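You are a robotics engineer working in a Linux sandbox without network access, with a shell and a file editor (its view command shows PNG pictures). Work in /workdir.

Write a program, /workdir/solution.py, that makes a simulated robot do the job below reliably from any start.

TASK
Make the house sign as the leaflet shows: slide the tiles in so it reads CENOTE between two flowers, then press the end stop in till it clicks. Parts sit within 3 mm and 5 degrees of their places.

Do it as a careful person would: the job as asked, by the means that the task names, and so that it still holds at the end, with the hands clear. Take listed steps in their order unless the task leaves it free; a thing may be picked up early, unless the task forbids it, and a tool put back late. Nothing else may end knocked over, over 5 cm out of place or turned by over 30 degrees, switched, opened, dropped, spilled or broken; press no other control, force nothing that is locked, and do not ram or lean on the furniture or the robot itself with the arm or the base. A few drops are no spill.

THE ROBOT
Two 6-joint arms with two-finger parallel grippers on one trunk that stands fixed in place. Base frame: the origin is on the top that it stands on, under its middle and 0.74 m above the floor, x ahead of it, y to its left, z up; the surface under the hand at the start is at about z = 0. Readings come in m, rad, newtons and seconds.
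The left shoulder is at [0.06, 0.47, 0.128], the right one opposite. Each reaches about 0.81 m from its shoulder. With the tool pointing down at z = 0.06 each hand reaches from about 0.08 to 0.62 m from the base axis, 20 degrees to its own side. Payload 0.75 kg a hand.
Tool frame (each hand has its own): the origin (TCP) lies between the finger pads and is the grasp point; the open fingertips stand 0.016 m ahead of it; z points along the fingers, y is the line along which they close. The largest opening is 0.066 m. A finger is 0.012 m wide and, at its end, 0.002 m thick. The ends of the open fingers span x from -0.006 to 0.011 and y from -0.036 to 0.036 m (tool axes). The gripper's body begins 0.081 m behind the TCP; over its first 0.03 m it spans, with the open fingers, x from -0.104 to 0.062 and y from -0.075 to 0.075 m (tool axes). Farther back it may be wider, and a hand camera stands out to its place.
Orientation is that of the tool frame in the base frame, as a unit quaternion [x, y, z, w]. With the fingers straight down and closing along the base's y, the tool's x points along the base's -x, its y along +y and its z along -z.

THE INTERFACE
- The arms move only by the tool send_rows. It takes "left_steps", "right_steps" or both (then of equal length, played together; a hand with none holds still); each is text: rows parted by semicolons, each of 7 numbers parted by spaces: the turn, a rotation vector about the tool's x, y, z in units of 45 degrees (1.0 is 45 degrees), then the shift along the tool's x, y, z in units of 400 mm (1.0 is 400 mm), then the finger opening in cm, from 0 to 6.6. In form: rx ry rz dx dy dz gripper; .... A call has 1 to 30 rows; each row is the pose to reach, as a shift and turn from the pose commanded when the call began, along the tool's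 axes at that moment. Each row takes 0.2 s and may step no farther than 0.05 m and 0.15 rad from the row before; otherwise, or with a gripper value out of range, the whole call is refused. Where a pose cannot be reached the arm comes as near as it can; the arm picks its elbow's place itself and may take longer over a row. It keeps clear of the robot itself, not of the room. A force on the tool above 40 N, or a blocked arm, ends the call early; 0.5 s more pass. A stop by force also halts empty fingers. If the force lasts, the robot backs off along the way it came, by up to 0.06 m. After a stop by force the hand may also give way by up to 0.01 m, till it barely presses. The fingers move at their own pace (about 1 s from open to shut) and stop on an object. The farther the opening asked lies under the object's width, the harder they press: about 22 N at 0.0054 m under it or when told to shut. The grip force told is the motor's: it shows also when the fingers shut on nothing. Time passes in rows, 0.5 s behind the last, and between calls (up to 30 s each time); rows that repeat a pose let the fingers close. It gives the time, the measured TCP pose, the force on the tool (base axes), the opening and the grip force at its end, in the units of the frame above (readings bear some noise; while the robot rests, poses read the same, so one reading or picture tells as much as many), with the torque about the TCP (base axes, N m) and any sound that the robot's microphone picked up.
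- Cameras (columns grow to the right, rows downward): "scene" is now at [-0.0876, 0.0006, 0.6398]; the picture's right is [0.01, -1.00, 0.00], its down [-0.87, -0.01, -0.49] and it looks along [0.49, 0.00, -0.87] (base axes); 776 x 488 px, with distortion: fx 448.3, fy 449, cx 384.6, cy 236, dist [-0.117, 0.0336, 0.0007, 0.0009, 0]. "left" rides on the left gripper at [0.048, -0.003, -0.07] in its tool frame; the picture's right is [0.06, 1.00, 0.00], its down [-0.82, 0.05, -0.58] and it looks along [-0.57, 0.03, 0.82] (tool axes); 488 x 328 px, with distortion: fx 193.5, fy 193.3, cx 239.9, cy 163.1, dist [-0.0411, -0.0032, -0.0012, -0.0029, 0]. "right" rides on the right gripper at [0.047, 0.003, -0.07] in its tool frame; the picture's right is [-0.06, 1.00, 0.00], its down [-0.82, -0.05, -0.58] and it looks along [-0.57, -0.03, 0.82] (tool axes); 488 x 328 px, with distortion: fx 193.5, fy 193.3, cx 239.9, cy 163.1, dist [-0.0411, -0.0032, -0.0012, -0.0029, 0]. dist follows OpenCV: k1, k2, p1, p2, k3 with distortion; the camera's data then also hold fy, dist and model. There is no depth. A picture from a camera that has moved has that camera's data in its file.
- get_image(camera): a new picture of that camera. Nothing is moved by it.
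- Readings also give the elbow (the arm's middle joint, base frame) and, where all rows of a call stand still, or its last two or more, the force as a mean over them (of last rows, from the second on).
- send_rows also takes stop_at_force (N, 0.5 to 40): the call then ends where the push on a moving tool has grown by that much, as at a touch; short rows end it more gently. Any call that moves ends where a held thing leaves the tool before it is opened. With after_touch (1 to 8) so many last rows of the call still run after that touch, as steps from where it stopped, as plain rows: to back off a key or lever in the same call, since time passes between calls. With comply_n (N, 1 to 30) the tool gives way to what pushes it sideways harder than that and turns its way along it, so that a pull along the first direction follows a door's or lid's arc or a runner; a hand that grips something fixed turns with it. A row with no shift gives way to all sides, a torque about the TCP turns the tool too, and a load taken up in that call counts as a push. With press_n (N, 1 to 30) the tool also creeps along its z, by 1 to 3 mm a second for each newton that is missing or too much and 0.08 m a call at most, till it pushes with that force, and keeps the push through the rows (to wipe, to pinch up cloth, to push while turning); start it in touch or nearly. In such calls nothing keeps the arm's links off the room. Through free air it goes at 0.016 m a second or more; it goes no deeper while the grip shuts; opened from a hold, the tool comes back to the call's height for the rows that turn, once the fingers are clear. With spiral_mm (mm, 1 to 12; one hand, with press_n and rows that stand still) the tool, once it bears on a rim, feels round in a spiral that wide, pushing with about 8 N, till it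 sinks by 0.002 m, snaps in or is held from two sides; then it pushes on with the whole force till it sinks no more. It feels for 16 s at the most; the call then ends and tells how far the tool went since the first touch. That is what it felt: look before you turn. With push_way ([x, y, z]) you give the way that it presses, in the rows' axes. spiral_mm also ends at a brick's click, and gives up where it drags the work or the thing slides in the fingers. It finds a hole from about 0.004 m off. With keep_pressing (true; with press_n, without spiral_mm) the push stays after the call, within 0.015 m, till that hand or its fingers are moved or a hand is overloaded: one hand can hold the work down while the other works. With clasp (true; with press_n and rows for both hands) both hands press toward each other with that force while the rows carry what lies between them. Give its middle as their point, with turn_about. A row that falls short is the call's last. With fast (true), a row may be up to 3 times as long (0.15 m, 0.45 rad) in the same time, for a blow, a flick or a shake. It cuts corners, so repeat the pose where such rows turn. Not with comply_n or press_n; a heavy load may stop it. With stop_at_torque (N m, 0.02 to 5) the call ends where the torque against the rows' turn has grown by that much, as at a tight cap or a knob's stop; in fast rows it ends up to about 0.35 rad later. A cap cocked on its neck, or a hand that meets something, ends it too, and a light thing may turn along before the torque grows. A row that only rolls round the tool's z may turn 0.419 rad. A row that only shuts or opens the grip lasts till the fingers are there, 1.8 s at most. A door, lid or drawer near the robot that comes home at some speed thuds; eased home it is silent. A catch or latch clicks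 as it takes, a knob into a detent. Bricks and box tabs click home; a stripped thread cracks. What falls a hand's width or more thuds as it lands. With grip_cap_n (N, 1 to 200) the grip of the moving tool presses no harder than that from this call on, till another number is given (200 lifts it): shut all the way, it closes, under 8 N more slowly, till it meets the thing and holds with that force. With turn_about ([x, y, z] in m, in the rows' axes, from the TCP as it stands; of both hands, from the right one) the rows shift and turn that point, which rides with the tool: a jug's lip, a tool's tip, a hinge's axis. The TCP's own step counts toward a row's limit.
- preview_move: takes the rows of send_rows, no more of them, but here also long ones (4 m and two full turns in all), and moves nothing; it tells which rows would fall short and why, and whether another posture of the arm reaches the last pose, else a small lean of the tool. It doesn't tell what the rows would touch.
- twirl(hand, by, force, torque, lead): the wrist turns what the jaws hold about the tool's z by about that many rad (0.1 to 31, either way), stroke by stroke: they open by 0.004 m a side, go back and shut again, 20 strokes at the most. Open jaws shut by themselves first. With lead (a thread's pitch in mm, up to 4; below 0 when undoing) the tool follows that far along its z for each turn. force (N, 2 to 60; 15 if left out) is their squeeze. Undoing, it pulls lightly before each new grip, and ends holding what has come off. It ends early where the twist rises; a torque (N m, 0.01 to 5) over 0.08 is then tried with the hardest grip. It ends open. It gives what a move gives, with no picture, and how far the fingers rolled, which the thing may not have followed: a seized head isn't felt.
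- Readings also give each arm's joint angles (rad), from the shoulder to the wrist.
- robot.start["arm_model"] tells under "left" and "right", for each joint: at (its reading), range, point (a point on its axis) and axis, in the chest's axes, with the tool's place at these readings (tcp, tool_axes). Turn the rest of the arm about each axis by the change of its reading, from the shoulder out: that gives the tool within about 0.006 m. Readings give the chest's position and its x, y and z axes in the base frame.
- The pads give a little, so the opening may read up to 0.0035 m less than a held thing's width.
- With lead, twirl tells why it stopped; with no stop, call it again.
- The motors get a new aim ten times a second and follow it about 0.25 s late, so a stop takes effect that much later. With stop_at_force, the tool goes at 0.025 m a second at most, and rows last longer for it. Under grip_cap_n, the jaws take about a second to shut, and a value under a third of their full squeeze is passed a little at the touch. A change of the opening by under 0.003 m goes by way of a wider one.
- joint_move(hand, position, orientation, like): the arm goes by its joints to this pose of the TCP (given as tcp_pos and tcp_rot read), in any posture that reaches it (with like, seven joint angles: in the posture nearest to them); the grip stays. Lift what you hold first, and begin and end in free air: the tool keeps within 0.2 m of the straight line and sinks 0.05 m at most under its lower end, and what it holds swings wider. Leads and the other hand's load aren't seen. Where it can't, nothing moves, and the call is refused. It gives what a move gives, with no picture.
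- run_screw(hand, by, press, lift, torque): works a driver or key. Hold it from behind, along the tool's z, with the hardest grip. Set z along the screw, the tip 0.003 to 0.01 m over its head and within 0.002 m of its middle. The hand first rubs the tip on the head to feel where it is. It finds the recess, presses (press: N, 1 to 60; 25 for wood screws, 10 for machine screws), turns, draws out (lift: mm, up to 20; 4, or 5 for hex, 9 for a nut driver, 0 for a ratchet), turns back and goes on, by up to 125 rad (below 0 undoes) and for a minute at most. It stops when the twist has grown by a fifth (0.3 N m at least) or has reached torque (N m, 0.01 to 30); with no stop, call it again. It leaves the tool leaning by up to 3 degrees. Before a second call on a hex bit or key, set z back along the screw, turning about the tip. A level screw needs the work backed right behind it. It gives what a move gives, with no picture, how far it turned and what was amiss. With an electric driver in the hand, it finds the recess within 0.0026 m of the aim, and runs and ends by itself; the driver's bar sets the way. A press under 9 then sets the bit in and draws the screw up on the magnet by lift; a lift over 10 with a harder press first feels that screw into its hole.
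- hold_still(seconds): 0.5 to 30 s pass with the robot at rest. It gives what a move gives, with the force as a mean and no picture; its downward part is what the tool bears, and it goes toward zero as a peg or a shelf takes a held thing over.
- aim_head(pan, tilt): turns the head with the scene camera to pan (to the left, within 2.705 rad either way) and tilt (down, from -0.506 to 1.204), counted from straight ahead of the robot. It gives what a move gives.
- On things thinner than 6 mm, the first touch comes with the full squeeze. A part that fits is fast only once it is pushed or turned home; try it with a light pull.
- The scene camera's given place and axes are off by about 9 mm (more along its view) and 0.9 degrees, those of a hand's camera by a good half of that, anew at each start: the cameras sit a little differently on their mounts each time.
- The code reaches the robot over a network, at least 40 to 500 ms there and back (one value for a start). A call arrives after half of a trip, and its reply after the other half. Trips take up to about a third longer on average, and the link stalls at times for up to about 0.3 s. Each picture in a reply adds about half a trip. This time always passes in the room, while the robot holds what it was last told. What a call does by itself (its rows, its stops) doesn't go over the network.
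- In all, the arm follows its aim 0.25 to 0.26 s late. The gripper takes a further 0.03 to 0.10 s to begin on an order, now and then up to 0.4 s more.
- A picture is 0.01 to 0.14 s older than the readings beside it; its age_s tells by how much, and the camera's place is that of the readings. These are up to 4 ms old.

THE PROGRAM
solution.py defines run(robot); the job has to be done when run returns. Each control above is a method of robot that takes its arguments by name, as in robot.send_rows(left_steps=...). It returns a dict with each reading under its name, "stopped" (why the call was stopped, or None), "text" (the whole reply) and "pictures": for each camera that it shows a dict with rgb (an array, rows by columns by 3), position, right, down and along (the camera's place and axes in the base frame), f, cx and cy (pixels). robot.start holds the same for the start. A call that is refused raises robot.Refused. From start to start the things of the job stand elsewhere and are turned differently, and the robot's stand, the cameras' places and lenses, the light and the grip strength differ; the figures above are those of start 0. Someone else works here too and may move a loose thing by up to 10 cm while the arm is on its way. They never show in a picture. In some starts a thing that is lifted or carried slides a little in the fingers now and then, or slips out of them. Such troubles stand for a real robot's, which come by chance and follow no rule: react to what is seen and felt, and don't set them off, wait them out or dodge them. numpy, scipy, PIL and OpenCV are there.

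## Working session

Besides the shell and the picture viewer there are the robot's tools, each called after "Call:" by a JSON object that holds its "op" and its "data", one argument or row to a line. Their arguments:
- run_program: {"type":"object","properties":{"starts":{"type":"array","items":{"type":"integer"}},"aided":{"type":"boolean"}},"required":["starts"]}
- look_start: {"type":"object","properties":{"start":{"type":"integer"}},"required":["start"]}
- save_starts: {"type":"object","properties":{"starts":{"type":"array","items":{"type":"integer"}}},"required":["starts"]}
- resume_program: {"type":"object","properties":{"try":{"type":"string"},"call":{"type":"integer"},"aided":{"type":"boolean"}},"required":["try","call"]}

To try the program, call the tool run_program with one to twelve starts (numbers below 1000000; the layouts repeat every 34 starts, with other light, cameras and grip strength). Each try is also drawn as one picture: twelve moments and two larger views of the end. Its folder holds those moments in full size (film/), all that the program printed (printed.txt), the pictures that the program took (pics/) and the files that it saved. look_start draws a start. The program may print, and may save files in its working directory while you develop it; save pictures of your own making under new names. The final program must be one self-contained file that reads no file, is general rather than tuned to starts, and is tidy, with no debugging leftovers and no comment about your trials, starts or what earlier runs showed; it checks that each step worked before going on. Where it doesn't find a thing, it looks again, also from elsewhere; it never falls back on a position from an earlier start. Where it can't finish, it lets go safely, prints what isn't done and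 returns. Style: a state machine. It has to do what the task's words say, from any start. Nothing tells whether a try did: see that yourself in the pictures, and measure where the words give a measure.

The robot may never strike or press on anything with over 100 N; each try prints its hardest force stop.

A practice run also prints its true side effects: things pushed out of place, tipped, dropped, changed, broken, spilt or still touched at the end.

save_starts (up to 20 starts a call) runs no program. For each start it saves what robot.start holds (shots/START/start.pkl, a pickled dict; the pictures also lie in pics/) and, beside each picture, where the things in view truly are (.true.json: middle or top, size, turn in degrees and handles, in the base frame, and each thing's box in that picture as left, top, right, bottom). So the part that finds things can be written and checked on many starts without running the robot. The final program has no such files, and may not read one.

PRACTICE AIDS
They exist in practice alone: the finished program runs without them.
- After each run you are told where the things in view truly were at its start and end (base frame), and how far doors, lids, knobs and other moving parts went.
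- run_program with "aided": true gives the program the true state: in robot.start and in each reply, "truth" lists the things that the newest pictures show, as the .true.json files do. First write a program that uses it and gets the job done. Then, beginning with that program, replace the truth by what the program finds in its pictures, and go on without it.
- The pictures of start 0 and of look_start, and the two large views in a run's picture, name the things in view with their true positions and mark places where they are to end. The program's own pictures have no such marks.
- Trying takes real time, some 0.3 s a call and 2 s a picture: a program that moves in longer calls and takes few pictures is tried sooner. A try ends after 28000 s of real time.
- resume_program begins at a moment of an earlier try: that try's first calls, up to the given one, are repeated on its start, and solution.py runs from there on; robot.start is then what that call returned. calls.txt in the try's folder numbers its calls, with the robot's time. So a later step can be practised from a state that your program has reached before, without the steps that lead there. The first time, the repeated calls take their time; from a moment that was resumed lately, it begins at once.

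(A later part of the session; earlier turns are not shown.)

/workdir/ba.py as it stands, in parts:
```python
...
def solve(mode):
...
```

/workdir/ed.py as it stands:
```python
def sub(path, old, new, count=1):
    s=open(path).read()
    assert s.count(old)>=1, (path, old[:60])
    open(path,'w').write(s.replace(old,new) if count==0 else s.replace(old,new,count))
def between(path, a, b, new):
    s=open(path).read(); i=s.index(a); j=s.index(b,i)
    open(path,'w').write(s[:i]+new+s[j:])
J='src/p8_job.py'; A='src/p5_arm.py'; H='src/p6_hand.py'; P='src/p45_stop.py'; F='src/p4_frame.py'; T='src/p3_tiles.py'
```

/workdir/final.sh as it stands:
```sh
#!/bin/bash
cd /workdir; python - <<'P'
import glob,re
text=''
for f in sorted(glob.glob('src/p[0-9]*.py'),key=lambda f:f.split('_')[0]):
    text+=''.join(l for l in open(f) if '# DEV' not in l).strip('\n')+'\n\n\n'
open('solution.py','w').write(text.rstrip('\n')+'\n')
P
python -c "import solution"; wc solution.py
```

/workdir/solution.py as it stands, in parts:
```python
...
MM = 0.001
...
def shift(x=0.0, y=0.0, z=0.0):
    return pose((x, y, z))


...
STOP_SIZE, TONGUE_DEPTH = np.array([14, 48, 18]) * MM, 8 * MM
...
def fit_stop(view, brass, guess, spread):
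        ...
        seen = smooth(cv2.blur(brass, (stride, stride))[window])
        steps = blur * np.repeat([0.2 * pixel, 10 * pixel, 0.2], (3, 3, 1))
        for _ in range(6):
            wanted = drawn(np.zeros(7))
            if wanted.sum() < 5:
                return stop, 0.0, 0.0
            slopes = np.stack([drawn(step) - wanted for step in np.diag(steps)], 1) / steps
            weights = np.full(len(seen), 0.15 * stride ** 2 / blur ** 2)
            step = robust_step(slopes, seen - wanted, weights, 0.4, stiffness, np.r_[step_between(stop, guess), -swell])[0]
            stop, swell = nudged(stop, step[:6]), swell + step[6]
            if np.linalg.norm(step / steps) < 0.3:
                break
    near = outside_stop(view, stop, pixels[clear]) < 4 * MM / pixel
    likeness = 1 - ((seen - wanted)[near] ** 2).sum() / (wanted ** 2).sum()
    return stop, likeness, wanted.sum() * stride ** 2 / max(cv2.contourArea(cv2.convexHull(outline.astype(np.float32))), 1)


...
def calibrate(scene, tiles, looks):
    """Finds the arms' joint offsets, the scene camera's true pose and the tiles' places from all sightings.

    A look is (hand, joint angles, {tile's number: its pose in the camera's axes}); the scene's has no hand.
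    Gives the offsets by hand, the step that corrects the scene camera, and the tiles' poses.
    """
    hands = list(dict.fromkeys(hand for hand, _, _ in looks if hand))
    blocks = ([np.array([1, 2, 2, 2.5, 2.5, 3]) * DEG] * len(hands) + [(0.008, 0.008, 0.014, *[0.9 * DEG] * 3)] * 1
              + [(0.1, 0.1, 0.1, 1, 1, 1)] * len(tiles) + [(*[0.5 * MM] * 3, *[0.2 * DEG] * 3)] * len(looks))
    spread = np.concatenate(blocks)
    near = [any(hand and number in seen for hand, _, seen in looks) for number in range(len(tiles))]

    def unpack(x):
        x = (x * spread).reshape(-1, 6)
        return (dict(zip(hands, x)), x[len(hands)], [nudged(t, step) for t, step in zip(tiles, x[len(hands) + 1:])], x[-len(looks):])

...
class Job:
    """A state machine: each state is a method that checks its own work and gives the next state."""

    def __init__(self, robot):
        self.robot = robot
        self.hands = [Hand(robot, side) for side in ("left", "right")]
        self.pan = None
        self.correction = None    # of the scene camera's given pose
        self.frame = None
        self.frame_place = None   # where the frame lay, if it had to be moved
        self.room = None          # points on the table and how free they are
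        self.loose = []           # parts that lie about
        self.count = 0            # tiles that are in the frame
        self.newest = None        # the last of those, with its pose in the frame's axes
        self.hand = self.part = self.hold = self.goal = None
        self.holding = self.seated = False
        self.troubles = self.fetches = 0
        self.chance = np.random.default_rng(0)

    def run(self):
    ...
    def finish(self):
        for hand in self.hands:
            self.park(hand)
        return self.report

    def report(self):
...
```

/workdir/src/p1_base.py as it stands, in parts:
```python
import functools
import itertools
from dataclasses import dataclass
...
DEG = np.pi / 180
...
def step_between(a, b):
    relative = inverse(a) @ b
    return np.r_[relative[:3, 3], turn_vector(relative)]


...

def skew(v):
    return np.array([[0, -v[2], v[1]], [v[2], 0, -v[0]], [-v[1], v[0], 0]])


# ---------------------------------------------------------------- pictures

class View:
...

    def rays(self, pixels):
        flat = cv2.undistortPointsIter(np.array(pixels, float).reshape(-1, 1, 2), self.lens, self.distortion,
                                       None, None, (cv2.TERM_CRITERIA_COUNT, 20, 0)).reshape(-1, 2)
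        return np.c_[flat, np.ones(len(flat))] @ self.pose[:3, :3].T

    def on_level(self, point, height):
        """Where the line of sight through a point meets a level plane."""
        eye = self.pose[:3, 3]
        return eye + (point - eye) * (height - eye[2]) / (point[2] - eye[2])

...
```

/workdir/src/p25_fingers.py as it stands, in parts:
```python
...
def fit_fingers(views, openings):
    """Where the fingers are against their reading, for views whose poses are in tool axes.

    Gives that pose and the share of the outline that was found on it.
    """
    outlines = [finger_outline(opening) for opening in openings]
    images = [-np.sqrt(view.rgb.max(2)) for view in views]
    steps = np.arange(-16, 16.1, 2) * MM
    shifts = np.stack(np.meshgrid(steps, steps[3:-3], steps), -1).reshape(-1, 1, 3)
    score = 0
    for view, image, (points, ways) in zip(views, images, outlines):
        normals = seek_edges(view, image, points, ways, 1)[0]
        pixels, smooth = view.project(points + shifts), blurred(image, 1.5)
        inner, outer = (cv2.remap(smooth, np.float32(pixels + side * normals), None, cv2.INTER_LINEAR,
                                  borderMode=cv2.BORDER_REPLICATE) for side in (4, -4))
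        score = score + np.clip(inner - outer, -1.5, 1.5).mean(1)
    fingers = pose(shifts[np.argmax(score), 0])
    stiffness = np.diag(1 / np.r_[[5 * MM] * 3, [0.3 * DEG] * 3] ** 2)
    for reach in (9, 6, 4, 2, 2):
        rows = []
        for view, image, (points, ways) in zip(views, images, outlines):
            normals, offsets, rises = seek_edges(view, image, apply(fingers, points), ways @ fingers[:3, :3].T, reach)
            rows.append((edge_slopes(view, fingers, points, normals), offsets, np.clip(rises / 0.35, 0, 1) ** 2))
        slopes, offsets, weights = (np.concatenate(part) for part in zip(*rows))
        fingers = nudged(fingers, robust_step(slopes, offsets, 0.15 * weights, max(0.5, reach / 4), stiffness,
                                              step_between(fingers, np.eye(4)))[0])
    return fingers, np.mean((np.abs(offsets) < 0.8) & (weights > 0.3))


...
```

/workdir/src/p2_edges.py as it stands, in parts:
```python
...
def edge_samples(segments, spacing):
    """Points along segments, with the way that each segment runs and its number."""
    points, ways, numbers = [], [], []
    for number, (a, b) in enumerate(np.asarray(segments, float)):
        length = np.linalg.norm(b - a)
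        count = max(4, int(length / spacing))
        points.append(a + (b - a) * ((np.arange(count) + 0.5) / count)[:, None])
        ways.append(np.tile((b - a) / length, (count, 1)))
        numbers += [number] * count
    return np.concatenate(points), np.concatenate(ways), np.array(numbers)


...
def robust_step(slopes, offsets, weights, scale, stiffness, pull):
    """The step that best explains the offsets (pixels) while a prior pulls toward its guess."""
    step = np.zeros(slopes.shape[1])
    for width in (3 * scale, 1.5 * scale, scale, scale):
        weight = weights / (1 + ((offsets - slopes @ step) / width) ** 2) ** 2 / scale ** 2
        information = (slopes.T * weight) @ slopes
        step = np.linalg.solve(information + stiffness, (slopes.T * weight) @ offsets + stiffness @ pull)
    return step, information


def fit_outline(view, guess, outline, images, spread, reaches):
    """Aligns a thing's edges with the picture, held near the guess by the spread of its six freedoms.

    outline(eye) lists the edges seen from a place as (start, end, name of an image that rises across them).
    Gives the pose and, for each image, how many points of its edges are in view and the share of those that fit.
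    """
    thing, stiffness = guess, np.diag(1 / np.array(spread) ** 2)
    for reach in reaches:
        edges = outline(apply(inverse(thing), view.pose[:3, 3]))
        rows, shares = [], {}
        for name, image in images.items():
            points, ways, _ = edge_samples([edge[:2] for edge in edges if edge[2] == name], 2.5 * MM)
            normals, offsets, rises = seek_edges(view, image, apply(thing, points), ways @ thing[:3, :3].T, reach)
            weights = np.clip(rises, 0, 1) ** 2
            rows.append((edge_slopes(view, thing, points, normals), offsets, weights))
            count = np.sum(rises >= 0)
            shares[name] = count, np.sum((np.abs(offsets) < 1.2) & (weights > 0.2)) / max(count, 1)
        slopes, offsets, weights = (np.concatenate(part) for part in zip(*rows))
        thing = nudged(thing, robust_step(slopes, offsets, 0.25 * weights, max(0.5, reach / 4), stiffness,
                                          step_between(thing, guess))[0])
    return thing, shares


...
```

```bash
cd /workdir && cat > e10.py <<'E'
from ed import *
import re
B='src/p1_base.py'; E_='src/p2_edges.py'; G='src/p25_fingers.py'
between(B,"def skew(v):","# ---------------------------------------------------------------- pictures","")
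between(B,"    def rays(self, pixels):","    def on_level","")
sub(B,"import functools\n",'''"""Makes the house sign: slides the tiles into the frame so that it reads CENOTE between two flowers,
then presses the end stop in till it clicks.

From the top down: poses and pictures, finders for the fingers and for each thing of the job, control of
the soft arms, and the job itself as a state machine. Lengths are in metres and angles in radians.
"""

import functools
''')
sub(E_,'''        information = (slopes.T * weight) @ slopes
        step = np.linalg.solve(information + stiffness, (slopes.T * weight) @ offsets + stiffness @ pull)
    return step, information
''','''        step = np.linalg.solve((slopes.T * weight) @ slopes + stiffness, (slopes.T * weight) @ offsets + stiffness @ pull)
    return step
''')
sub(E_,"step_between(thing, guess))[0])","step_between(thing, guess)))")
sub(G,"step_between(fingers, np.eye(4)))[0])","step_between(fingers, np.eye(4))))")
sub(P,"np.r_[step_between(stop, guess), -swell])[0]","np.r_[step_between(stop, guess), -swell])")
sub(E_,"""    \"\"\"Points along segments, with the way that each segment runs and its number.\"\"\"
    points, ways, numbers = [], [], []
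    for number, (a, b) in enumerate(np.asarray(segments, float)):""","""    \"\"\"Points along segments, with the way that each segment runs.\"\"\"
    points, ways = [], []
    for a, b in np.asarray(segments, float):""")
sub(E_,"        numbers += [number] * count\n","")
sub(E_,"np.concatenate(ways), np.array(numbers)","np.concatenate(ways)")
sub(E_,"points, ways, _ = edge_samples","points, ways = edge_samples")
sub(H,"[(0.008, 0.008, 0.014, *[0.9 * DEG] * 3)] * 1","[(0.008, 0.008, 0.014, *[0.9 * DEG] * 3)]")
sub(J,'''    """A state machine: each state is a method that checks its own work and gives the next state."""
''','''    """A state machine: each state is a method that checks its own work and gives the next state.

    prepare -> calibrate -> survey -> choose, which leads to
      search         where the next part is not in sight,
      draw_frame     where the mouth lies too near an arm's foot,
      fetch_tile     (-> free_tile or pass_tile -> fetch_tile) -> lay_tile -> slide_tile -> push_tile -> choose,
      inspect_stop   -> fetch_stop (-> rest_stop -> inspect_stop) -> insert_stop -> check_stop <-> press_stop,
      restore_frame  -> finish -> report.
    A step that fails leads to recover and a new survey, or, after too many failures, to finish.
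    """
''')
E
python e10.py; grep -n "robust_step\|edge_samples" src/*.py | cut -c1-150; ./final.sh; sed -n '/^# -* the job/,$p' solution.py | sed -n '1,130p'
```

```text
src/p25_fingers.py:45:        fingers = nudged(fingers, robust_step(slopes, offsets, 0.15 * weights, max(0.5, reach / 4), stiffness,
src/p2_edges.py:4:def edge_samples(segments, spacing):
src/p2_edges.py:49:def robust_step(slopes, offsets, weights, scale, stiffness, pull):
src/p2_edges.py:69:            points, ways = edge_samples([edge[:2] for edge in edges if edge[2] == name], 2.5 * MM)
src/p2_edges.py:76:        thing = nudged(thing, robust_step(slopes, offsets, 0.25 * weights, max(0.5, reach / 4), stiffness,
src/p45_stop.py:70:            step = robust_step(slopes, seen - wanted, weights, 0.4, stiffness, np.r_[step_between(stop, guess), -swell])
 1826 11511 90917 solution.py
# ---------------------------------------------------------------- the job

FACE_UP = pose(rotation=np.array([[0, -1, 0], [-1, 0, 0], [0, 0, -1.0]]))
SQUEEZE, PLAY, LOOSE_PLAY = 10 * MM, 9 * MM, 5 * MM
LAY_X, SLID_X, HOME_X = 42 * MM, -31 * MM, -33 * MM
LOOK_HEIGHT = 45 * MM
BEFORE_SLOT = shift(16 * MM, 0, TONGUE_DEPTH + 12 * MM)
TOUCHDOWN = 2 * MM, 0, -2 * MM
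MOST_TROUBLES, MOST_FETCHES = 8, 20
STOP = "end stop"


@dataclass(eq=False)
class Part:
    kind: str
    pose: np.ndarray

    def corners(self):
        return STOP_CORNERS if self.kind == STOP else np.r_[tile_corners(), tile_corners(depth=TILE_THICKNESS)]

    def width(self, hold):
        return np.abs(hold[1, :3]).round() @ STOP_SIZE if self.kind == STOP else TILE_WIDTH


def tile_hold(flip, pitch):
    """A tile's pose in tool axes when it is gripped across its width, the tips level with its back."""
    depth = TILE_THICKNESS - TIP_WIDTH / 2 * abs(np.sin(pitch))
    return pose(TIP) @ spin(y=pitch) @ FACE_UP @ spin(z=flip * np.pi) @ shift(z=depth)


def stop_hold(quarter, pitch):
    """The stop's pose in tool axes when it is gripped across its thickness (even quarters) or its length."""
    return pose(TIP) @ shift(z=TIP_WIDTH / 8 * abs(np.sin(2 * pitch))) @ spin(y=pitch) @ FACE_UP @ spin(z=quarter * np.pi / 2)


def like(thing, other):
    """The pose, turned half round if that brings it nearer the other's."""
    return thing @ spin(z=np.pi) if thing[:3, 1] @ other[:3, 1] < 0 else thing


def around(place, reach):
    x, y = place[:2, 3]
    return x - reach, x + reach, y - reach, y + reach


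class Job:
    """A state machine: each state is a method that checks its own work and gives the next state.

    prepare -> calibrate -> survey -> choose, which leads to
      search         where the next part is not in sight,
      draw_frame     where the mouth lies too near an arm's foot,
      fetch_tile     (-> free_tile or pass_tile -> fetch_tile) -> lay_tile -> slide_tile -> push_tile -> choose,
      inspect_stop   -> fetch_stop (-> rest_stop -> inspect_stop) -> insert_stop -> check_stop <-> press_stop,
      restore_frame  -> finish -> report.
    A step that fails leads to recover and a new survey, or, after too many failures, to finish.
    """

    def __init__(self, robot):
        self.robot = robot
        self.hands = [Hand(robot, side) for side in ("left", "right")]
        self.pan = None
        self.correction = None    # of the scene camera's given pose
        self.frame = None
        self.frame_place = None   # where the frame lay, if it had to be moved
        self.room = None          # points on the table and how free they are
        self.loose = []           # parts that lie about
        self.count = 0            # tiles that are in the frame
        self.newest = None        # the last of those, with its pose in the frame's axes
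        self.hand = self.part = self.hold = self.goal = None
        self.holding = self.seated = False
        self.troubles = self.fetches = 0
        self.chance = np.random.default_rng(0)

    def run(self):
        state = self.prepare
        while state:
            try:
                state = state()
            except Exception as trouble:
                print(f"{state.__name__}: {trouble}")
                self.troubles += 1
                state = self.recover if self.troubles <= MOST_TROUBLES + 3 else self.report

    def clicked(self):
        return any(hand.heard_click for hand in self.hands)

    # -- seeing

    def overview(self, pan=0.0):
        if pan != self.pan:
            self.robot.aim_head(pan=pan, tilt=1.05)
            self.pan = pan
        view = View(self.robot.get_image(camera="scene")["pictures"]["scene"])
        if self.correction is not None:
            view.pose = nudged(view.pose, self.correction)
        return view

    def other_views(self):
        """Views of the table with the head turned aside, then from each hand."""
        for hand in self.hands:
            self.park(hand)
        for pan in (-0.5, 0.5):
            yield self.overview(pan)
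        for x, hand in itertools.product((0.38, 0.27, 0.16), self.hands):
            hand.asked_opening = WIDE_OPEN
            self.go(hand, downward((x, 0.26 * np.sign(hand.home[1, 3]), 0.24), 0, 5 * DEG))
            yield hand.look()

    def note_leaflet(self, view):
        leaflet = find_leaflet(view)
        for hand in self.hands:
            hand.leaflet = hand.leaflet if leaflet is None else leaflet

    def loose_tiles(self, view, found):
        """Those of the tiles found in a view that do not belong to the sign as far as it has got."""
        tiles, number = [], 0
        for kind, place, _ in sorted(found, key=lambda fit: (inverse(self.frame) @ fit[1])[0, 3]):
            if kind in SAME_UPSIDE_DOWN:
                before = [part.pose for part in self.loose if part.kind == kind and gap(part.pose, place) < 0.12]
                place = like(place, min(before, key=lambda other: gap(other, place), default=spin(z=-np.pi / 2)))
            x, y, _ = apply(inverse(self.frame), view.on_level(place[:3, 3], self.frame[2, 3] + TILE_THICKNESS))
            on_lips = any(gap(part.pose, place) < 0.02 and part.pose[2, 3] > FLOOR + LIP_TOP + 3 * MM for part in self.loose)
            in_line = CLOSED_END < x < LIP_END and abs(y) < 6 * MM and abs((inverse(self.frame) @ place)[1, 0]) < 0.08
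            if in_line and not on_lips and kind in SIGN[number:self.count]:
                number = SIGN.index(kind, number) + 1
            else:
                tiles.append(Part(kind, place))
        return tiles

    def spot_tile(self, view, tile, reach):
```

```bash
cd /workdir && grep -ho "heard: [a-z, ]*" runs/01[4678]*/notes.txt | sort | uniq -c; python - <<'E'
from ed import *
between(J,"SQUEEZE, PLAY, LOOSE_PLAY =","STOP = ",'''# How far the opening lies under a part's width to grip it, and over it to come down round it or to guide it.
SQUEEZE, PLAY, LOOSE_PLAY = 10 * MM, 9 * MM, 5 * MM
# A tile's middle along the frame: laid in the mouth, slid under the lips, and right home as the last one.
LAY_X, SLID_X, HOME_X = 42 * MM, -31 * MM, -33 * MM
LOOK_HEIGHT = 45 * MM
BEFORE_SLOT = shift(16 * MM, 0, TONGUE_DEPTH + 12 * MM)
TOUCHDOWN = 2 * MM, 0, -2 * MM
MOST_TROUBLES, MOST_FETCHES = 8, 20    # for each part
''')
sub(J,'''        self.hand = self.part = self.hold = self.goal = None
''','''        self.hand = self.part = None
        self.hold = None          # the part's pose in the tool's axes
        self.goal = None          # where the part goes next
''')
E
./final.sh; cp solution.py final_v1.py
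```

```text
      2 heard: pop
     37 heard: snap
 1830 11578 91261 solution.py
```

Call:
{"op": "run_program", "data": {
  "starts": [1021,2042,3063,4084,5105,6126,7147,8168,9189,10210,11231,12252]
}}

```text
start 1021: the program ran to its end; ended at 704 s after 383 calls; force stops 0; side effects: none; picture: runs/019_start1021/film.png
truly, at the start (base frame, m): iron sign frame middle [0.203, -0.025, 0.01], turned -74.0 degrees; flower tile middle [0.399, -0.12, 0.016], turned -90.0 degrees; letter tile middle [0.409, 0.126, 0.016], turned -93.0 degrees; letter tile middle [0.401, -0.266, 0.016], turned 89.0 degrees; letter tile middle [0.385, 0.338, 0.013], turned -94.0 degrees; letter tile middle [0.405, -0.04, 0.016], turned -90.0 degrees; letter tile middle [0.408, 0.206, 0.016], turned 94.0 degrees; letter tile middle [0.405, 0.035, 0.016], turned -96.0 degrees; flower tile middle [0.401, -0.194, 0.016], turned -89.0 degrees; end stop middle [0.25, -0.33, 0.017], turned -90.0 degrees; leaflet middle [0.635, -0.007, 0.133], turned -93.0 degrees
truly, at the end (base frame, m): iron sign frame middle [0.203, -0.025, 0.01], turned -74.0 degrees; flower tile middle [0.23, -0.161, 0.014], turned -74.0 degrees; letter tile middle [0.149, 0.115, 0.014], turned -74.0 degrees; letter tile middle [0.162, 0.069, 0.014], turned -74.0 degrees; letter tile middle [0.176, 0.023, 0.014], turned -74.0 degrees; letter tile middle [0.19, -0.023, 0.014], turned -74.0 degrees; letter tile middle [0.204, -0.069, 0.014], turned -74.0 degrees; letter tile middle [0.217, -0.115, 0.014], turned -74.0 degrees; flower tile middle [0.136, 0.162, 0.014], turned -74.0 degrees; end stop middle [0.239, -0.193, 0.015], turned -74.0 degrees
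Done: the sign reads CENOTE between two flowers and the end stop has clicked home.

start 2042: the program ran to its end; ended at 717 s after 343 calls; force stops 0; side effects: none; picture: runs/019_start2042/film.png
truly, at the start (base frame, m): iron sign frame middle [0.202, -0.064, 0.01], turned 97.0 degrees; flower tile middle [0.418, -0.167, 0.016], turned -91.0 degrees; letter tile middle [0.457, 0.064, 0.016], turned -90.0 degrees; letter tile middle [0.432, -0.316, 0.015], turned 88.0 degrees; letter tile middle [0.322, 0.252, 0.004], turned -61.0 degrees; letter tile middle [0.393, -0.099, 0.012], turned -86.0 degrees; letter tile middle [0.455, 0.15, 0.016], turned 90.0 degrees; letter tile middle [0.463, -0.007, 0.016], turned -90.0 degrees; flower tile middle [0.452, -0.238, 0.016], turned -92.0 degrees; end stop middle [0.3, -0.38, 0.017], turned -90.0 degrees; leaflet middle [0.636, -0.144, 0.133], turned -89.0 degrees
truly, at the end (base frame, m): iron sign frame middle [0.203, -0.067, 0.01], turned 97.0 degrees; flower tile middle [0.197, 0.072, 0.014], turned 98.0 degrees; letter tile middle [0.235, -0.214, 0.014], turned 97.0 degrees; letter tile middle [0.204, 0.024, 0.014], turned 98.0 degrees; letter tile middle [0.223, -0.119, 0.014], turned 98.0 degrees; letter tile middle [0.216, -0.071, 0.014], turned 98.0 degrees; letter tile middle [0.21, -0.024, 0.014], turned 98.0 degrees; letter tile middle [0.229, -0.166, 0.014], turned 97.0 degrees; flower tile middle [0.241, -0.262, 0.014], turned 97.0 degrees; end stop middle [0.193, 0.105, 0.015], turned 97.0 degrees
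fetch_tile: tile * is not where it was
Done: the sign reads CENOTE between two flowers and the end stop has clicked home.

start 3063: the program ran to its end; ended at 900 s after 371 calls; force stops 0; side effects: none; picture: runs/019_start3063/film.png
truly, at the start (base frame, m): iron sign frame middle [0.195, 0.04, 0.01], turned 73.0 degrees; flower tile middle [0.405, -0.12, 0.016], turned -90.0 degrees; letter tile middle [0.411, 0.136, 0.016], turned -90.0 degrees; letter tile middle [0.402, -0.28, 0.016], turned 83.0 degrees; letter tile middle [0.405, 0.28, 0.016], turned -90.0 degrees; letter tile middle [0.399, -0.035, 0.016], turned -92.0 degrees; letter tile middle [0.405, 0.2, 0.016], turned 90.0 degrees; letter tile middle [0.403, 0.053, 0.016], turned -84.0 degrees; flower tile middle [0.403, -0.191, 0.016], turned -99.0 degrees; end stop middle [0.25, -0.33, 0.017], turned -90.0 degrees; leaflet middle [0.6, 0.028, 0.133], turned -85.0 degrees
truly, at the end (base frame, m): iron sign frame middle [0.195, 0.04, 0.01], turned 72.0 degrees; flower tile middle [0.147, -0.153, 0.014], turned 72.0 degrees; letter tile middle [0.162, -0.107, 0.014], turned 72.0 degrees; letter tile middle [0.234, 0.122, 0.014], turned 72.0 degrees; letter tile middle [0.191, -0.016, 0.014], turned 72.0 degrees; letter tile middle [0.205, 0.03, 0.014], turned 72.0 degrees; letter tile middle [0.22, 0.076, 0.014], turned 72.0 degrees; letter tile middle [0.176, -0.061, 0.014], turned 72.0 degrees; flower tile middle [0.249, 0.167, 0.014], turned 72.0 degrees; end stop middle [0.258, 0.199, 0.015], turned -108.0 degrees
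inspect_stop: the end stop is not where it was
Done: the sign reads CENOTE between two flowers and the end stop has clicked home.

start 4084: the program ran to its end; ended at 716 s after 349 calls; force stops 0; side effects: none; picture: runs/019_start4084/film.png
truly, at the start (base frame, m): iron sign frame middle [0.209, -0.076, 0.01], turned -101.0 degrees; flower tile middle [0.399, -0.214, 0.016], turned -88.0 degrees; letter tile middle [0.404, 0.036, 0.016], turned -89.0 degrees; letter tile middle [0.405, -0.38, 0.016], turned 96.0 degrees; letter tile middle [0.399, 0.235, 0.014], turned -91.0 degrees; letter tile middle [0.4, -0.139, 0.016], turned -95.0 degrees; letter tile middle [0.406, 0.137, 0.016], turned 81.0 degrees; letter tile middle [0.404, -0.056, 0.016], turned -90.0 degrees; flower tile middle [0.399, -0.289, 0.016], turned -94.0 degrees; end stop middle [0.323, -0.415, 0.013], turned -7.0 degrees; leaflet middle [0.598, -0.01, 0.133], turned -88.0 degrees
truly, at the end (base frame, m): iron sign frame middle [0.209, -0.076, 0.01], turned -101.0 degrees; flower tile middle [0.171, -0.209, 0.014], turned -101.0 degrees; letter tile middle [0.225, 0.074, 0.014], turned -101.0 degrees; letter tile middle [0.18, -0.162, 0.014], turned -101.0 degrees; letter tile middle [0.207, -0.02, 0.014], turned -101.0 degrees; letter tile middle [0.198, -0.068, 0.014], turned -101.0 degrees; letter tile middle [0.189, -0.115, 0.014], turned -101.0 degrees; letter tile middle [0.216, 0.027, 0.014], turned -101.0 degrees; flower tile middle [0.234, 0.121, 0.014], turned -101.0 degrees; end stop middle [0.164, -0.242, 0.015], turned -101.0 degrees
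Done: the sign reads CENOTE between two flowers and the end stop has clicked home.

start 5105: the program ran to its end; ended at 609 s after 307 calls; force stops 0; side effects: none; picture: runs/019_start5105/film.png
truly, at the start (base frame, m): iron sign frame middle [0.18, -0.007, 0.01], turned -102.0 degrees; flower tile middle [0.355, -0.117, 0.016], turned -90.0 degrees; letter tile middle [0.356, 0.134, 0.016], turned -89.0 degrees; letter tile middle [0.35, -0.312, 0.016], turned 92.0 degrees; letter tile middle [0.355, 0.28, 0.016], turned -90.0 degrees; letter tile middle [0.355, -0.04, 0.016], turned -90.0 degrees; letter tile middle [0.355, 0.2, 0.016], turned 90.0 degrees; letter tile middle [0.355, 0.04, 0.016], turned -90.0 degrees; flower tile middle [0.36, -0.24, 0.016], turned -90.0 degrees; end stop middle [0.265, -0.326, 0.013], turned 30.0 degrees; leaflet middle [0.532, 0.081, 0.133], turned -85.0 degrees
truly, at the end (base frame, m): iron sign frame middle [0.18, -0.007, 0.01], turned -102.0 degrees; flower tile middle [0.14, -0.139, 0.014], turned -102.0 degrees; letter tile middle [0.199, 0.143, 0.014], turned -102.0 degrees; letter tile middle [0.19, 0.096, 0.014], turned -102.0 degrees; letter tile middle [0.18, 0.049, 0.014], turned -102.0 degrees; letter tile middle [0.17, 0.002, 0.014], turned -102.0 degrees; letter tile middle [0.16, -0.045, 0.014], turned -102.0 degrees; letter tile middle [0.15, -0.092, 0.014], turned -102.0 degrees; flower tile middle [0.209, 0.189, 0.014], turned -102.0 degrees; end stop middle [0.133, -0.172, 0.015], turned -102.0 degrees
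Done: the sign reads CENOTE between two flowers and the end stop has clicked home.

start 6126: the program ran to its end; ended at 723 s after 351 calls; force stops 0; side effects: none; picture: runs/019_start6126/film.png
truly, at the start (base frame, m): iron sign frame middle [0.22, -0.093, 0.01], turned -104.0 degrees; flower tile middle [0.408, -0.169, 0.016], turned -94.0 degrees; letter tile middle [0.405, 0.07, 0.016], turned -90.0 degrees; letter tile middle [0.405, -0.33, 0.016], turned 90.0 degrees; letter tile middle [0.273, 0.237, 0.004], turned -84.0 degrees; letter tile middle [0.41, -0.088, 0.016], turned -92.0 degrees; letter tile middle [0.407, 0.136, 0.016], turned 91.0 degrees; letter tile middle [0.405, -0.01, 0.016], turned -90.0 degrees; flower tile middle [0.405, -0.25, 0.016], turned -90.0 degrees; end stop middle [0.25, -0.38, 0.017], turned -90.0 degrees; leaflet middle [0.586, -0.02, 0.133], turned -92.0 degrees
truly, at the end (base frame, m): iron sign frame middle [0.22, -0.093, 0.01], turned -104.0 degrees; flower tile middle [0.256, 0.102, 0.014], turned -104.0 degrees; letter tile middle [0.244, 0.056, 0.014], turned -104.0 degrees; letter tile middle [0.233, 0.009, 0.014], turned -104.0 degrees; letter tile middle [0.221, -0.037, 0.014], turned -104.0 degrees; letter tile middle [0.21, -0.084, 0.014], turned -104.0 degrees; letter tile middle [0.198, -0.131, 0.014], turned -104.0 degrees; letter tile middle [0.187, -0.177, 0.014], turned -104.0 degrees; flower tile middle [0.175, -0.224, 0.014], turned -104.0 degrees; end stop middle [0.167, -0.256, 0.015], turned -104.0 degrees
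Done: the sign reads CENOTE between two flowers and the end stop has clicked home.

start 7147: the program ran to its end; ended at 629 s after 314 calls; force stops 0; side effects: none; picture: runs/019_start7147/film.png
truly, at the start (base frame, m): iron sign frame middle [0.21, -0.043, 0.01], turned -76.0 degrees; flower tile middle [0.456, -0.158, 0.016], turned -89.0 degrees; letter tile middle [0.458, 0.072, 0.016], turned -90.0 degrees; letter tile middle [0.455, -0.33, 0.016], turned 90.0 degrees; letter tile middle [0.455, 0.215, 0.016], turned -88.0 degrees; letter tile middle [0.458, -0.082, 0.016], turned -86.0 degrees; letter tile middle [0.455, 0.15, 0.016], turned 90.0 degrees; letter tile middle [0.45, -0.003, 0.016], turned -91.0 degrees; flower tile middle [0.455, -0.25, 0.016], turned -90.0 degrees; end stop middle [0.37, -0.387, 0.013], turned 20.0 degrees; leaflet middle [0.684, -0.015, 0.133], turned -89.0 degrees
truly, at the end (base frame, m): iron sign frame middle [0.21, -0.043, 0.01], turned -76.0 degrees; flower tile middle [0.233, -0.179, 0.014], turned -76.0 degrees; letter tile middle [0.161, 0.099, 0.014], turned -76.0 degrees; letter tile middle [0.173, 0.053, 0.014], turned -76.0 degrees; letter tile middle [0.185, 0.006, 0.014], turned -76.0 degrees; letter tile middle [0.197, -0.04, 0.014], turned -76.0 degrees; letter tile middle [0.209, -0.086, 0.014], turned -76.0 degrees; letter tile middle [0.221, -0.133, 0.014], turned -76.0 degrees; flower tile middle [0.149, 0.146, 0.014], turned -76.0 degrees; end stop middle [0.241, -0.212, 0.015], turned 104.0 degrees
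Done: the sign reads CENOTE between two flowers and the end stop has clicked home.

start 8168: the program ran to its end; ended at 757 s after 354 calls; force stops 0; side effects: none; picture: runs/019_start8168/film.png
truly, at the start (base frame, m): iron sign frame middle [0.181, 0.012, 0.01], turned 79.0 degrees; flower tile middle [0.461, -0.077, 0.012], turned -86.0 degrees; letter tile middle [0.401, 0.184, 0.016], turned -90.0 degrees; letter tile middle [0.409, -0.225, 0.016], turned 98.0 degrees; letter tile middle [0.324, 0.387, 0.01], turned -93.0 degrees; letter tile middle [0.409, 0.011, 0.016], turned -86.0 degrees; letter tile middle [0.412, 0.273, 0.016], turned 90.0 degrees; letter tile middle [0.4, 0.089, 0.016], turned -85.0 degrees; flower tile middle [0.445, -0.148, 0.015], turned -87.0 degrees; end stop middle [0.302, -0.27, 0.015], turned -76.0 degrees; leaflet middle [0.639, -0.026, 0.133], turned -88.0 degrees
truly, at the end (base frame, m): iron sign frame middle [0.181, 0.011, 0.01], turned 79.0 degrees; flower tile middle [0.221, 0.144, 0.014], turned 79.0 degrees; letter tile middle [0.164, -0.138, 0.014], turned 79.0 degrees; letter tile middle [0.212, 0.097, 0.014], turned 79.0 degrees; letter tile middle [0.183, -0.044, 0.014], turned 79.0 degrees; letter tile middle [0.193, 0.003, 0.014], turned 79.0 degrees; letter tile middle [0.202, 0.05, 0.014], turned 79.0 degrees; letter tile middle [0.173, -0.091, 0.014], turned 79.0 degrees; flower tile middle [0.154, -0.185, 0.014], turned 79.0 degrees; end stop middle [0.227, 0.177, 0.015], turned 79.0 degrees
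Done: the sign reads CENOTE between two flowers and the end stop has clicked home.

start 9189: the program ran to its end; ended at 695 s after 317 calls; force stops 0; side effects: none; picture: runs/019_start9189/film.png
truly, at the start (base frame, m): iron sign frame middle [0.212, -0.065, 0.01], turned -91.0 degrees; flower tile middle [0.358, -0.23, 0.016], turned -97.0 degrees; letter tile middle [0.357, 0.014, 0.016], turned -96.0 degrees; letter tile middle [0.355, -0.38, 0.016], turned 90.0 degrees; letter tile middle [0.352, 0.188, 0.016], turned -78.0 degrees; letter tile middle [0.349, -0.128, 0.016], turned -88.0 degrees; letter tile middle [0.355, 0.104, 0.016], turned 83.0 degrees; letter tile middle [0.361, -0.057, 0.016], turned -90.0 degrees; flower tile middle [0.352, -0.31, 0.016], turned -93.0 degrees; end stop middle [0.195, -0.362, 0.013], turned 162.0 degrees; leaflet middle [0.556, -0.099, 0.133], turned -85.0 degrees
truly, at the end (base frame, m): iron sign frame middle [0.212, -0.065, 0.01], turned -91.0 degrees; flower tile middle [0.202, 0.133, 0.014], turned -91.0 degrees; letter tile middle [0.201, 0.085, 0.014], turned -91.0 degrees; letter tile middle [0.199, -0.155, 0.014], turned -91.0 degrees; letter tile middle [0.2, -0.011, 0.014], turned -91.0 degrees; letter tile middle [0.199, -0.059, 0.014], turned -91.0 degrees; letter tile middle [0.199, -0.107, 0.014], turned -91.0 degrees; letter tile middle [0.201, 0.037, 0.014], turned -91.0 degrees; flower tile middle [0.198, -0.203, 0.014], turned -91.0 degrees; end stop middle [0.197, -0.236, 0.015], turned 89.0 degrees
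lay_tile: the right arm stopped short (stopped in row 9 (right hand): the held thing left the tool; the commanded pose is now the measured one)
lay_tile: the right arm stopped short (stopped in row 11 (right hand): the held thing left the tool; the commanded pose is now the measured one)
Done: the sign reads CENOTE between two flowers and the end stop has clicked home.

start 10210: the program ran to its end; ended at 1325 s after 518 calls; force stops 0; side effects: none; picture: runs/019_start10210/film.png
truly, at the start (base frame, m): iron sign frame middle [0.224, -0.091, 0.01], turned 64.0 degrees; flower tile middle [0.458, -0.174, 0.016], turned -96.0 degrees; letter tile middle [0.447, 0.057, 0.016], turned -88.0 degrees; letter tile middle [0.455, -0.337, 0.016], turned 86.0 degrees; letter tile middle [0.449, 0.239, 0.016], turned -88.0 degrees; letter tile middle [0.447, -0.077, 0.016], turned -90.0 degrees; letter tile middle [0.459, 0.167, 0.016], turned 94.0 degrees; letter tile middle [0.455, -0.01, 0.016], turned -90.0 degrees; flower tile middle [0.458, -0.266, 0.016], turned -92.0 degrees; end stop middle [0.355, -0.391, 0.007], turned 158.0 degrees; leaflet middle [0.667, -0.031, 0.133], turned -97.0 degrees
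truly, at the end (base frame, m): iron sign frame middle [0.194, -0.154, 0.01], turned 63.0 degrees; flower tile middle [0.267, -0.036, 0.014], turned 63.0 degrees; letter tile middle [0.137, -0.294, 0.014], turned 63.0 degrees; letter tile middle [0.246, -0.079, 0.014], turned 63.0 degrees; letter tile middle [0.181, -0.208, 0.014], turned 63.0 degrees; letter tile middle [0.202, -0.165, 0.014], turned 63.0 degrees; letter tile middle [0.224, -0.122, 0.014], turned 63.0 degrees; letter tile middle [0.159, -0.251, 0.014], turned 63.0 degrees; flower tile middle [0.116, -0.336, 0.014], turned 63.0 degrees; end stop middle [0.282, -0.007, 0.015], turned -117.0 degrees
pass_tile: the right arm stopped short (stopped in row 14 (right hand): the held thing left the tool; the commanded pose is now the measured one)
push_tile: the frame is not where it was
push_tile: the tile does not lie in the channel
push_tile: the tile does not lie in the channel
push_tile: the tile does not lie in the channel
push_tile: the tile does not lie in the channel
lay_tile: the right arm stopped short (stopped in row 14 (right hand): the held thing left the tool; the commanded pose is now the measured one)
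Done: the sign reads CENOTE between two flowers and the end stop has clicked home.

start 11231: the program ran to its end; ended at 560 s after 291 calls; force stops 0; side effects: none; picture: runs/019_start11231/film.png
truly, at the start (base frame, m): iron sign frame middle [0.24, -0.122, 0.01], turned -96.0 degrees; flower tile middle [0.4, -0.226, 0.016], turned -86.0 degrees; letter tile middle [0.404, 0.028, 0.016], turned -93.0 degrees; letter tile middle [0.401, -0.377, 0.016], turned 89.0 degrees; letter tile middle [0.287, 0.269, 0.004], turned -69.0 degrees; letter tile middle [0.399, -0.14, 0.016], turned -90.0 degrees; letter tile middle [0.32, 0.164, 0.004], turned 92.0 degrees; letter tile middle [0.409, -0.048, 0.016], turned -89.0 degrees; flower tile middle [0.408, -0.298, 0.016], turned -96.0 degrees; end stop middle [0.303, -0.483, 0.013], turned -38.0 degrees; leaflet middle [0.605, -0.209, 0.133], turned -95.0 degrees
truly, at the end (base frame, m): iron sign frame middle [0.24, -0.122, 0.01], turned -96.0 degrees; flower tile middle [0.213, -0.258, 0.014], turned -96.0 degrees; letter tile middle [0.244, 0.029, 0.014], turned -96.0 degrees; letter tile middle [0.218, -0.21, 0.014], turned -96.0 degrees; letter tile middle [0.233, -0.067, 0.014], turned -96.0 degrees; letter tile middle [0.228, -0.114, 0.014], turned -96.0 degrees; letter tile middle [0.223, -0.162, 0.014], turned -96.0 degrees; letter tile middle [0.239, -0.019, 0.014], turned -96.0 degrees; flower tile middle [0.249, 0.076, 0.014], turned -96.0 degrees; end stop middle [0.209, -0.291, 0.015], turned -96.0 degrees
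Done: the sign reads CENOTE between two flowers and the end stop has clicked home.

start 12252: the program ran to its end; ended at 601 s after 306 calls; force stops 0; side effects: none; picture: runs/019_start12252/film.png
truly, at the start (base frame, m): iron sign frame middle [0.224, -0.12, 0.01], turned -78.0 degrees; flower tile middle [0.405, -0.22, 0.016], turned -90.0 degrees; letter tile middle [0.405, 0.02, 0.016], turned -90.0 degrees; letter tile middle [0.364, -0.43, 0.015], turned 89.0 degrees; letter tile middle [0.287, 0.268, 0.004], turned -81.0 degrees; letter tile middle [0.403, -0.13, 0.016], turned -93.0 degrees; letter tile middle [0.405, 0.1, 0.016], turned 90.0 degrees; letter tile middle [0.405, -0.06, 0.016], turned -90.0 degrees; flower tile middle [0.405, -0.3, 0.016], turned -90.0 degrees; end stop middle [0.25, -0.43, 0.017], turned -90.0 degrees; leaflet middle [0.574, -0.073, 0.133], turned -92.0 degrees
truly, at the end (base frame, m): iron sign frame middle [0.225, -0.119, 0.01], turned -77.0 degrees; flower tile middle [0.169, 0.071, 0.014], turned -77.0 degrees; letter tile middle [0.179, 0.024, 0.014], turned -77.0 degrees; letter tile middle [0.233, -0.21, 0.014], turned -77.0 degrees; letter tile middle [0.201, -0.069, 0.014], turned -77.0 degrees; letter tile middle [0.212, -0.116, 0.014], turned -77.0 degrees; letter tile middle [0.222, -0.163, 0.014], turned -77.0 degrees; letter tile middle [0.19, -0.022, 0.014], turned -77.0 degrees; flower tile middle [0.243, -0.256, 0.014], turned -77.0 degrees; end stop middle [0.25, -0.289, 0.015], turned -77.0 degrees
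Done: the sign reads CENOTE between two flowers and the end stop has clicked home.
```

```bash
cd /workdir && ls runs/019_start10210/ runs/019_start10210/film runs/019_start10210/pics | head -150 && cat runs/019_start10210/printed.txt && wc -l runs/019_start10210/calls.txt
```

```text
runs/019_start10210/:
calls.txt
film
film.png
pics
printed.txt
solution.py

runs/019_start10210/film:
00_0s.png
01_59s.png
02_91s.png
03_178s.png
04_252s.png
05_391s.png
06_540s.png
07_743s.png
08_840s.png
09_966s.png
10_1127s.png
11_1325s.png

runs/019_start10210/pics:
000_left.json
000_left.png
000_right.json
000_right.png
000_scene.json
000_scene.png
005_left.json
005_left.png
007_left.json
007_left.png
015_right.json
015_right.png
017_right.json
017_right.png
021_scene.json
021_scene.png
024_left.json
024_left.png
027_left.json
027_left.png
029_left.json
029_left.png
032_left.json
032_left.png
036_right.json
036_right.png
039_right.json
039_right.png
042_right.json
042_right.png
045_right.json
045_right.png
048_scene.json
048_scene.png
051_right.json
051_right.png
057_right.json
057_right.png
059_right.json
059_right.png
069_right.json
069_right.png
075_left.json
075_left.png
084_left.json
084_left.png
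086_left.json
086_left.png
096_left.json
096_left.png
107_left.json
107_left.png
109_left.json
109_left.png
117_left.json
117_left.png
119_left.json
119_left.png
127_left.json
127_left.png
134_left.json
134_left.png
136_left.json
136_left.png
142_left.json
142_left.png
144_left.json
144_left.png
154_left.json
154_left.png
162_left.json
162_left.png
164_left.json
164_left.png
171_left.json
171_left.png
173_left.json
173_left.png
183_left.json
183_left.png
192_left.json
192_left.png
196_right.json
196_right.png
205_scene.json
205_scene.png
208_right.json
208_right.png
213_right.json
213_right.png
215_right.json
215_right.png
225_right.json
225_right.png
231_left.json
231_left.png
237_left.json
237_left.png
239_left.json
239_left.png
249_left.json
249_left.png
260_left.json
260_left.png
262_left.json
262_left.png
270_left.json
270_left.png
272_left.json
272_left.png
281_left.json
281_left.png
294_left.json
294_left.png
297_right.json
297_right.png
301_right.json
301_right.png
303_right.json
303_right.png
313_right.json
313_right.png
317_left.json
317_left.png
326_left.json
326_left.png
328_left.json
pass_tile: the right arm stopped short (stopped in row 14 (right hand): the held thing left the tool; the commanded pose is now the measured one)
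push_tile: the frame is not where it was
push_tile: the tile does not lie in the channel
push_tile: the tile does not lie in the channel
push_tile: the tile does not lie in the channel
push_tile: the tile does not lie in the channel
lay_tile: the right arm stopped short (stopped in row 14 (right hand): the held thing left the tool; the commanded pose is now the measured one)
Done: the sign reads CENOTE between two flowers and the end stop has clicked home.
518 runs/019_start10210/calls.txt
```

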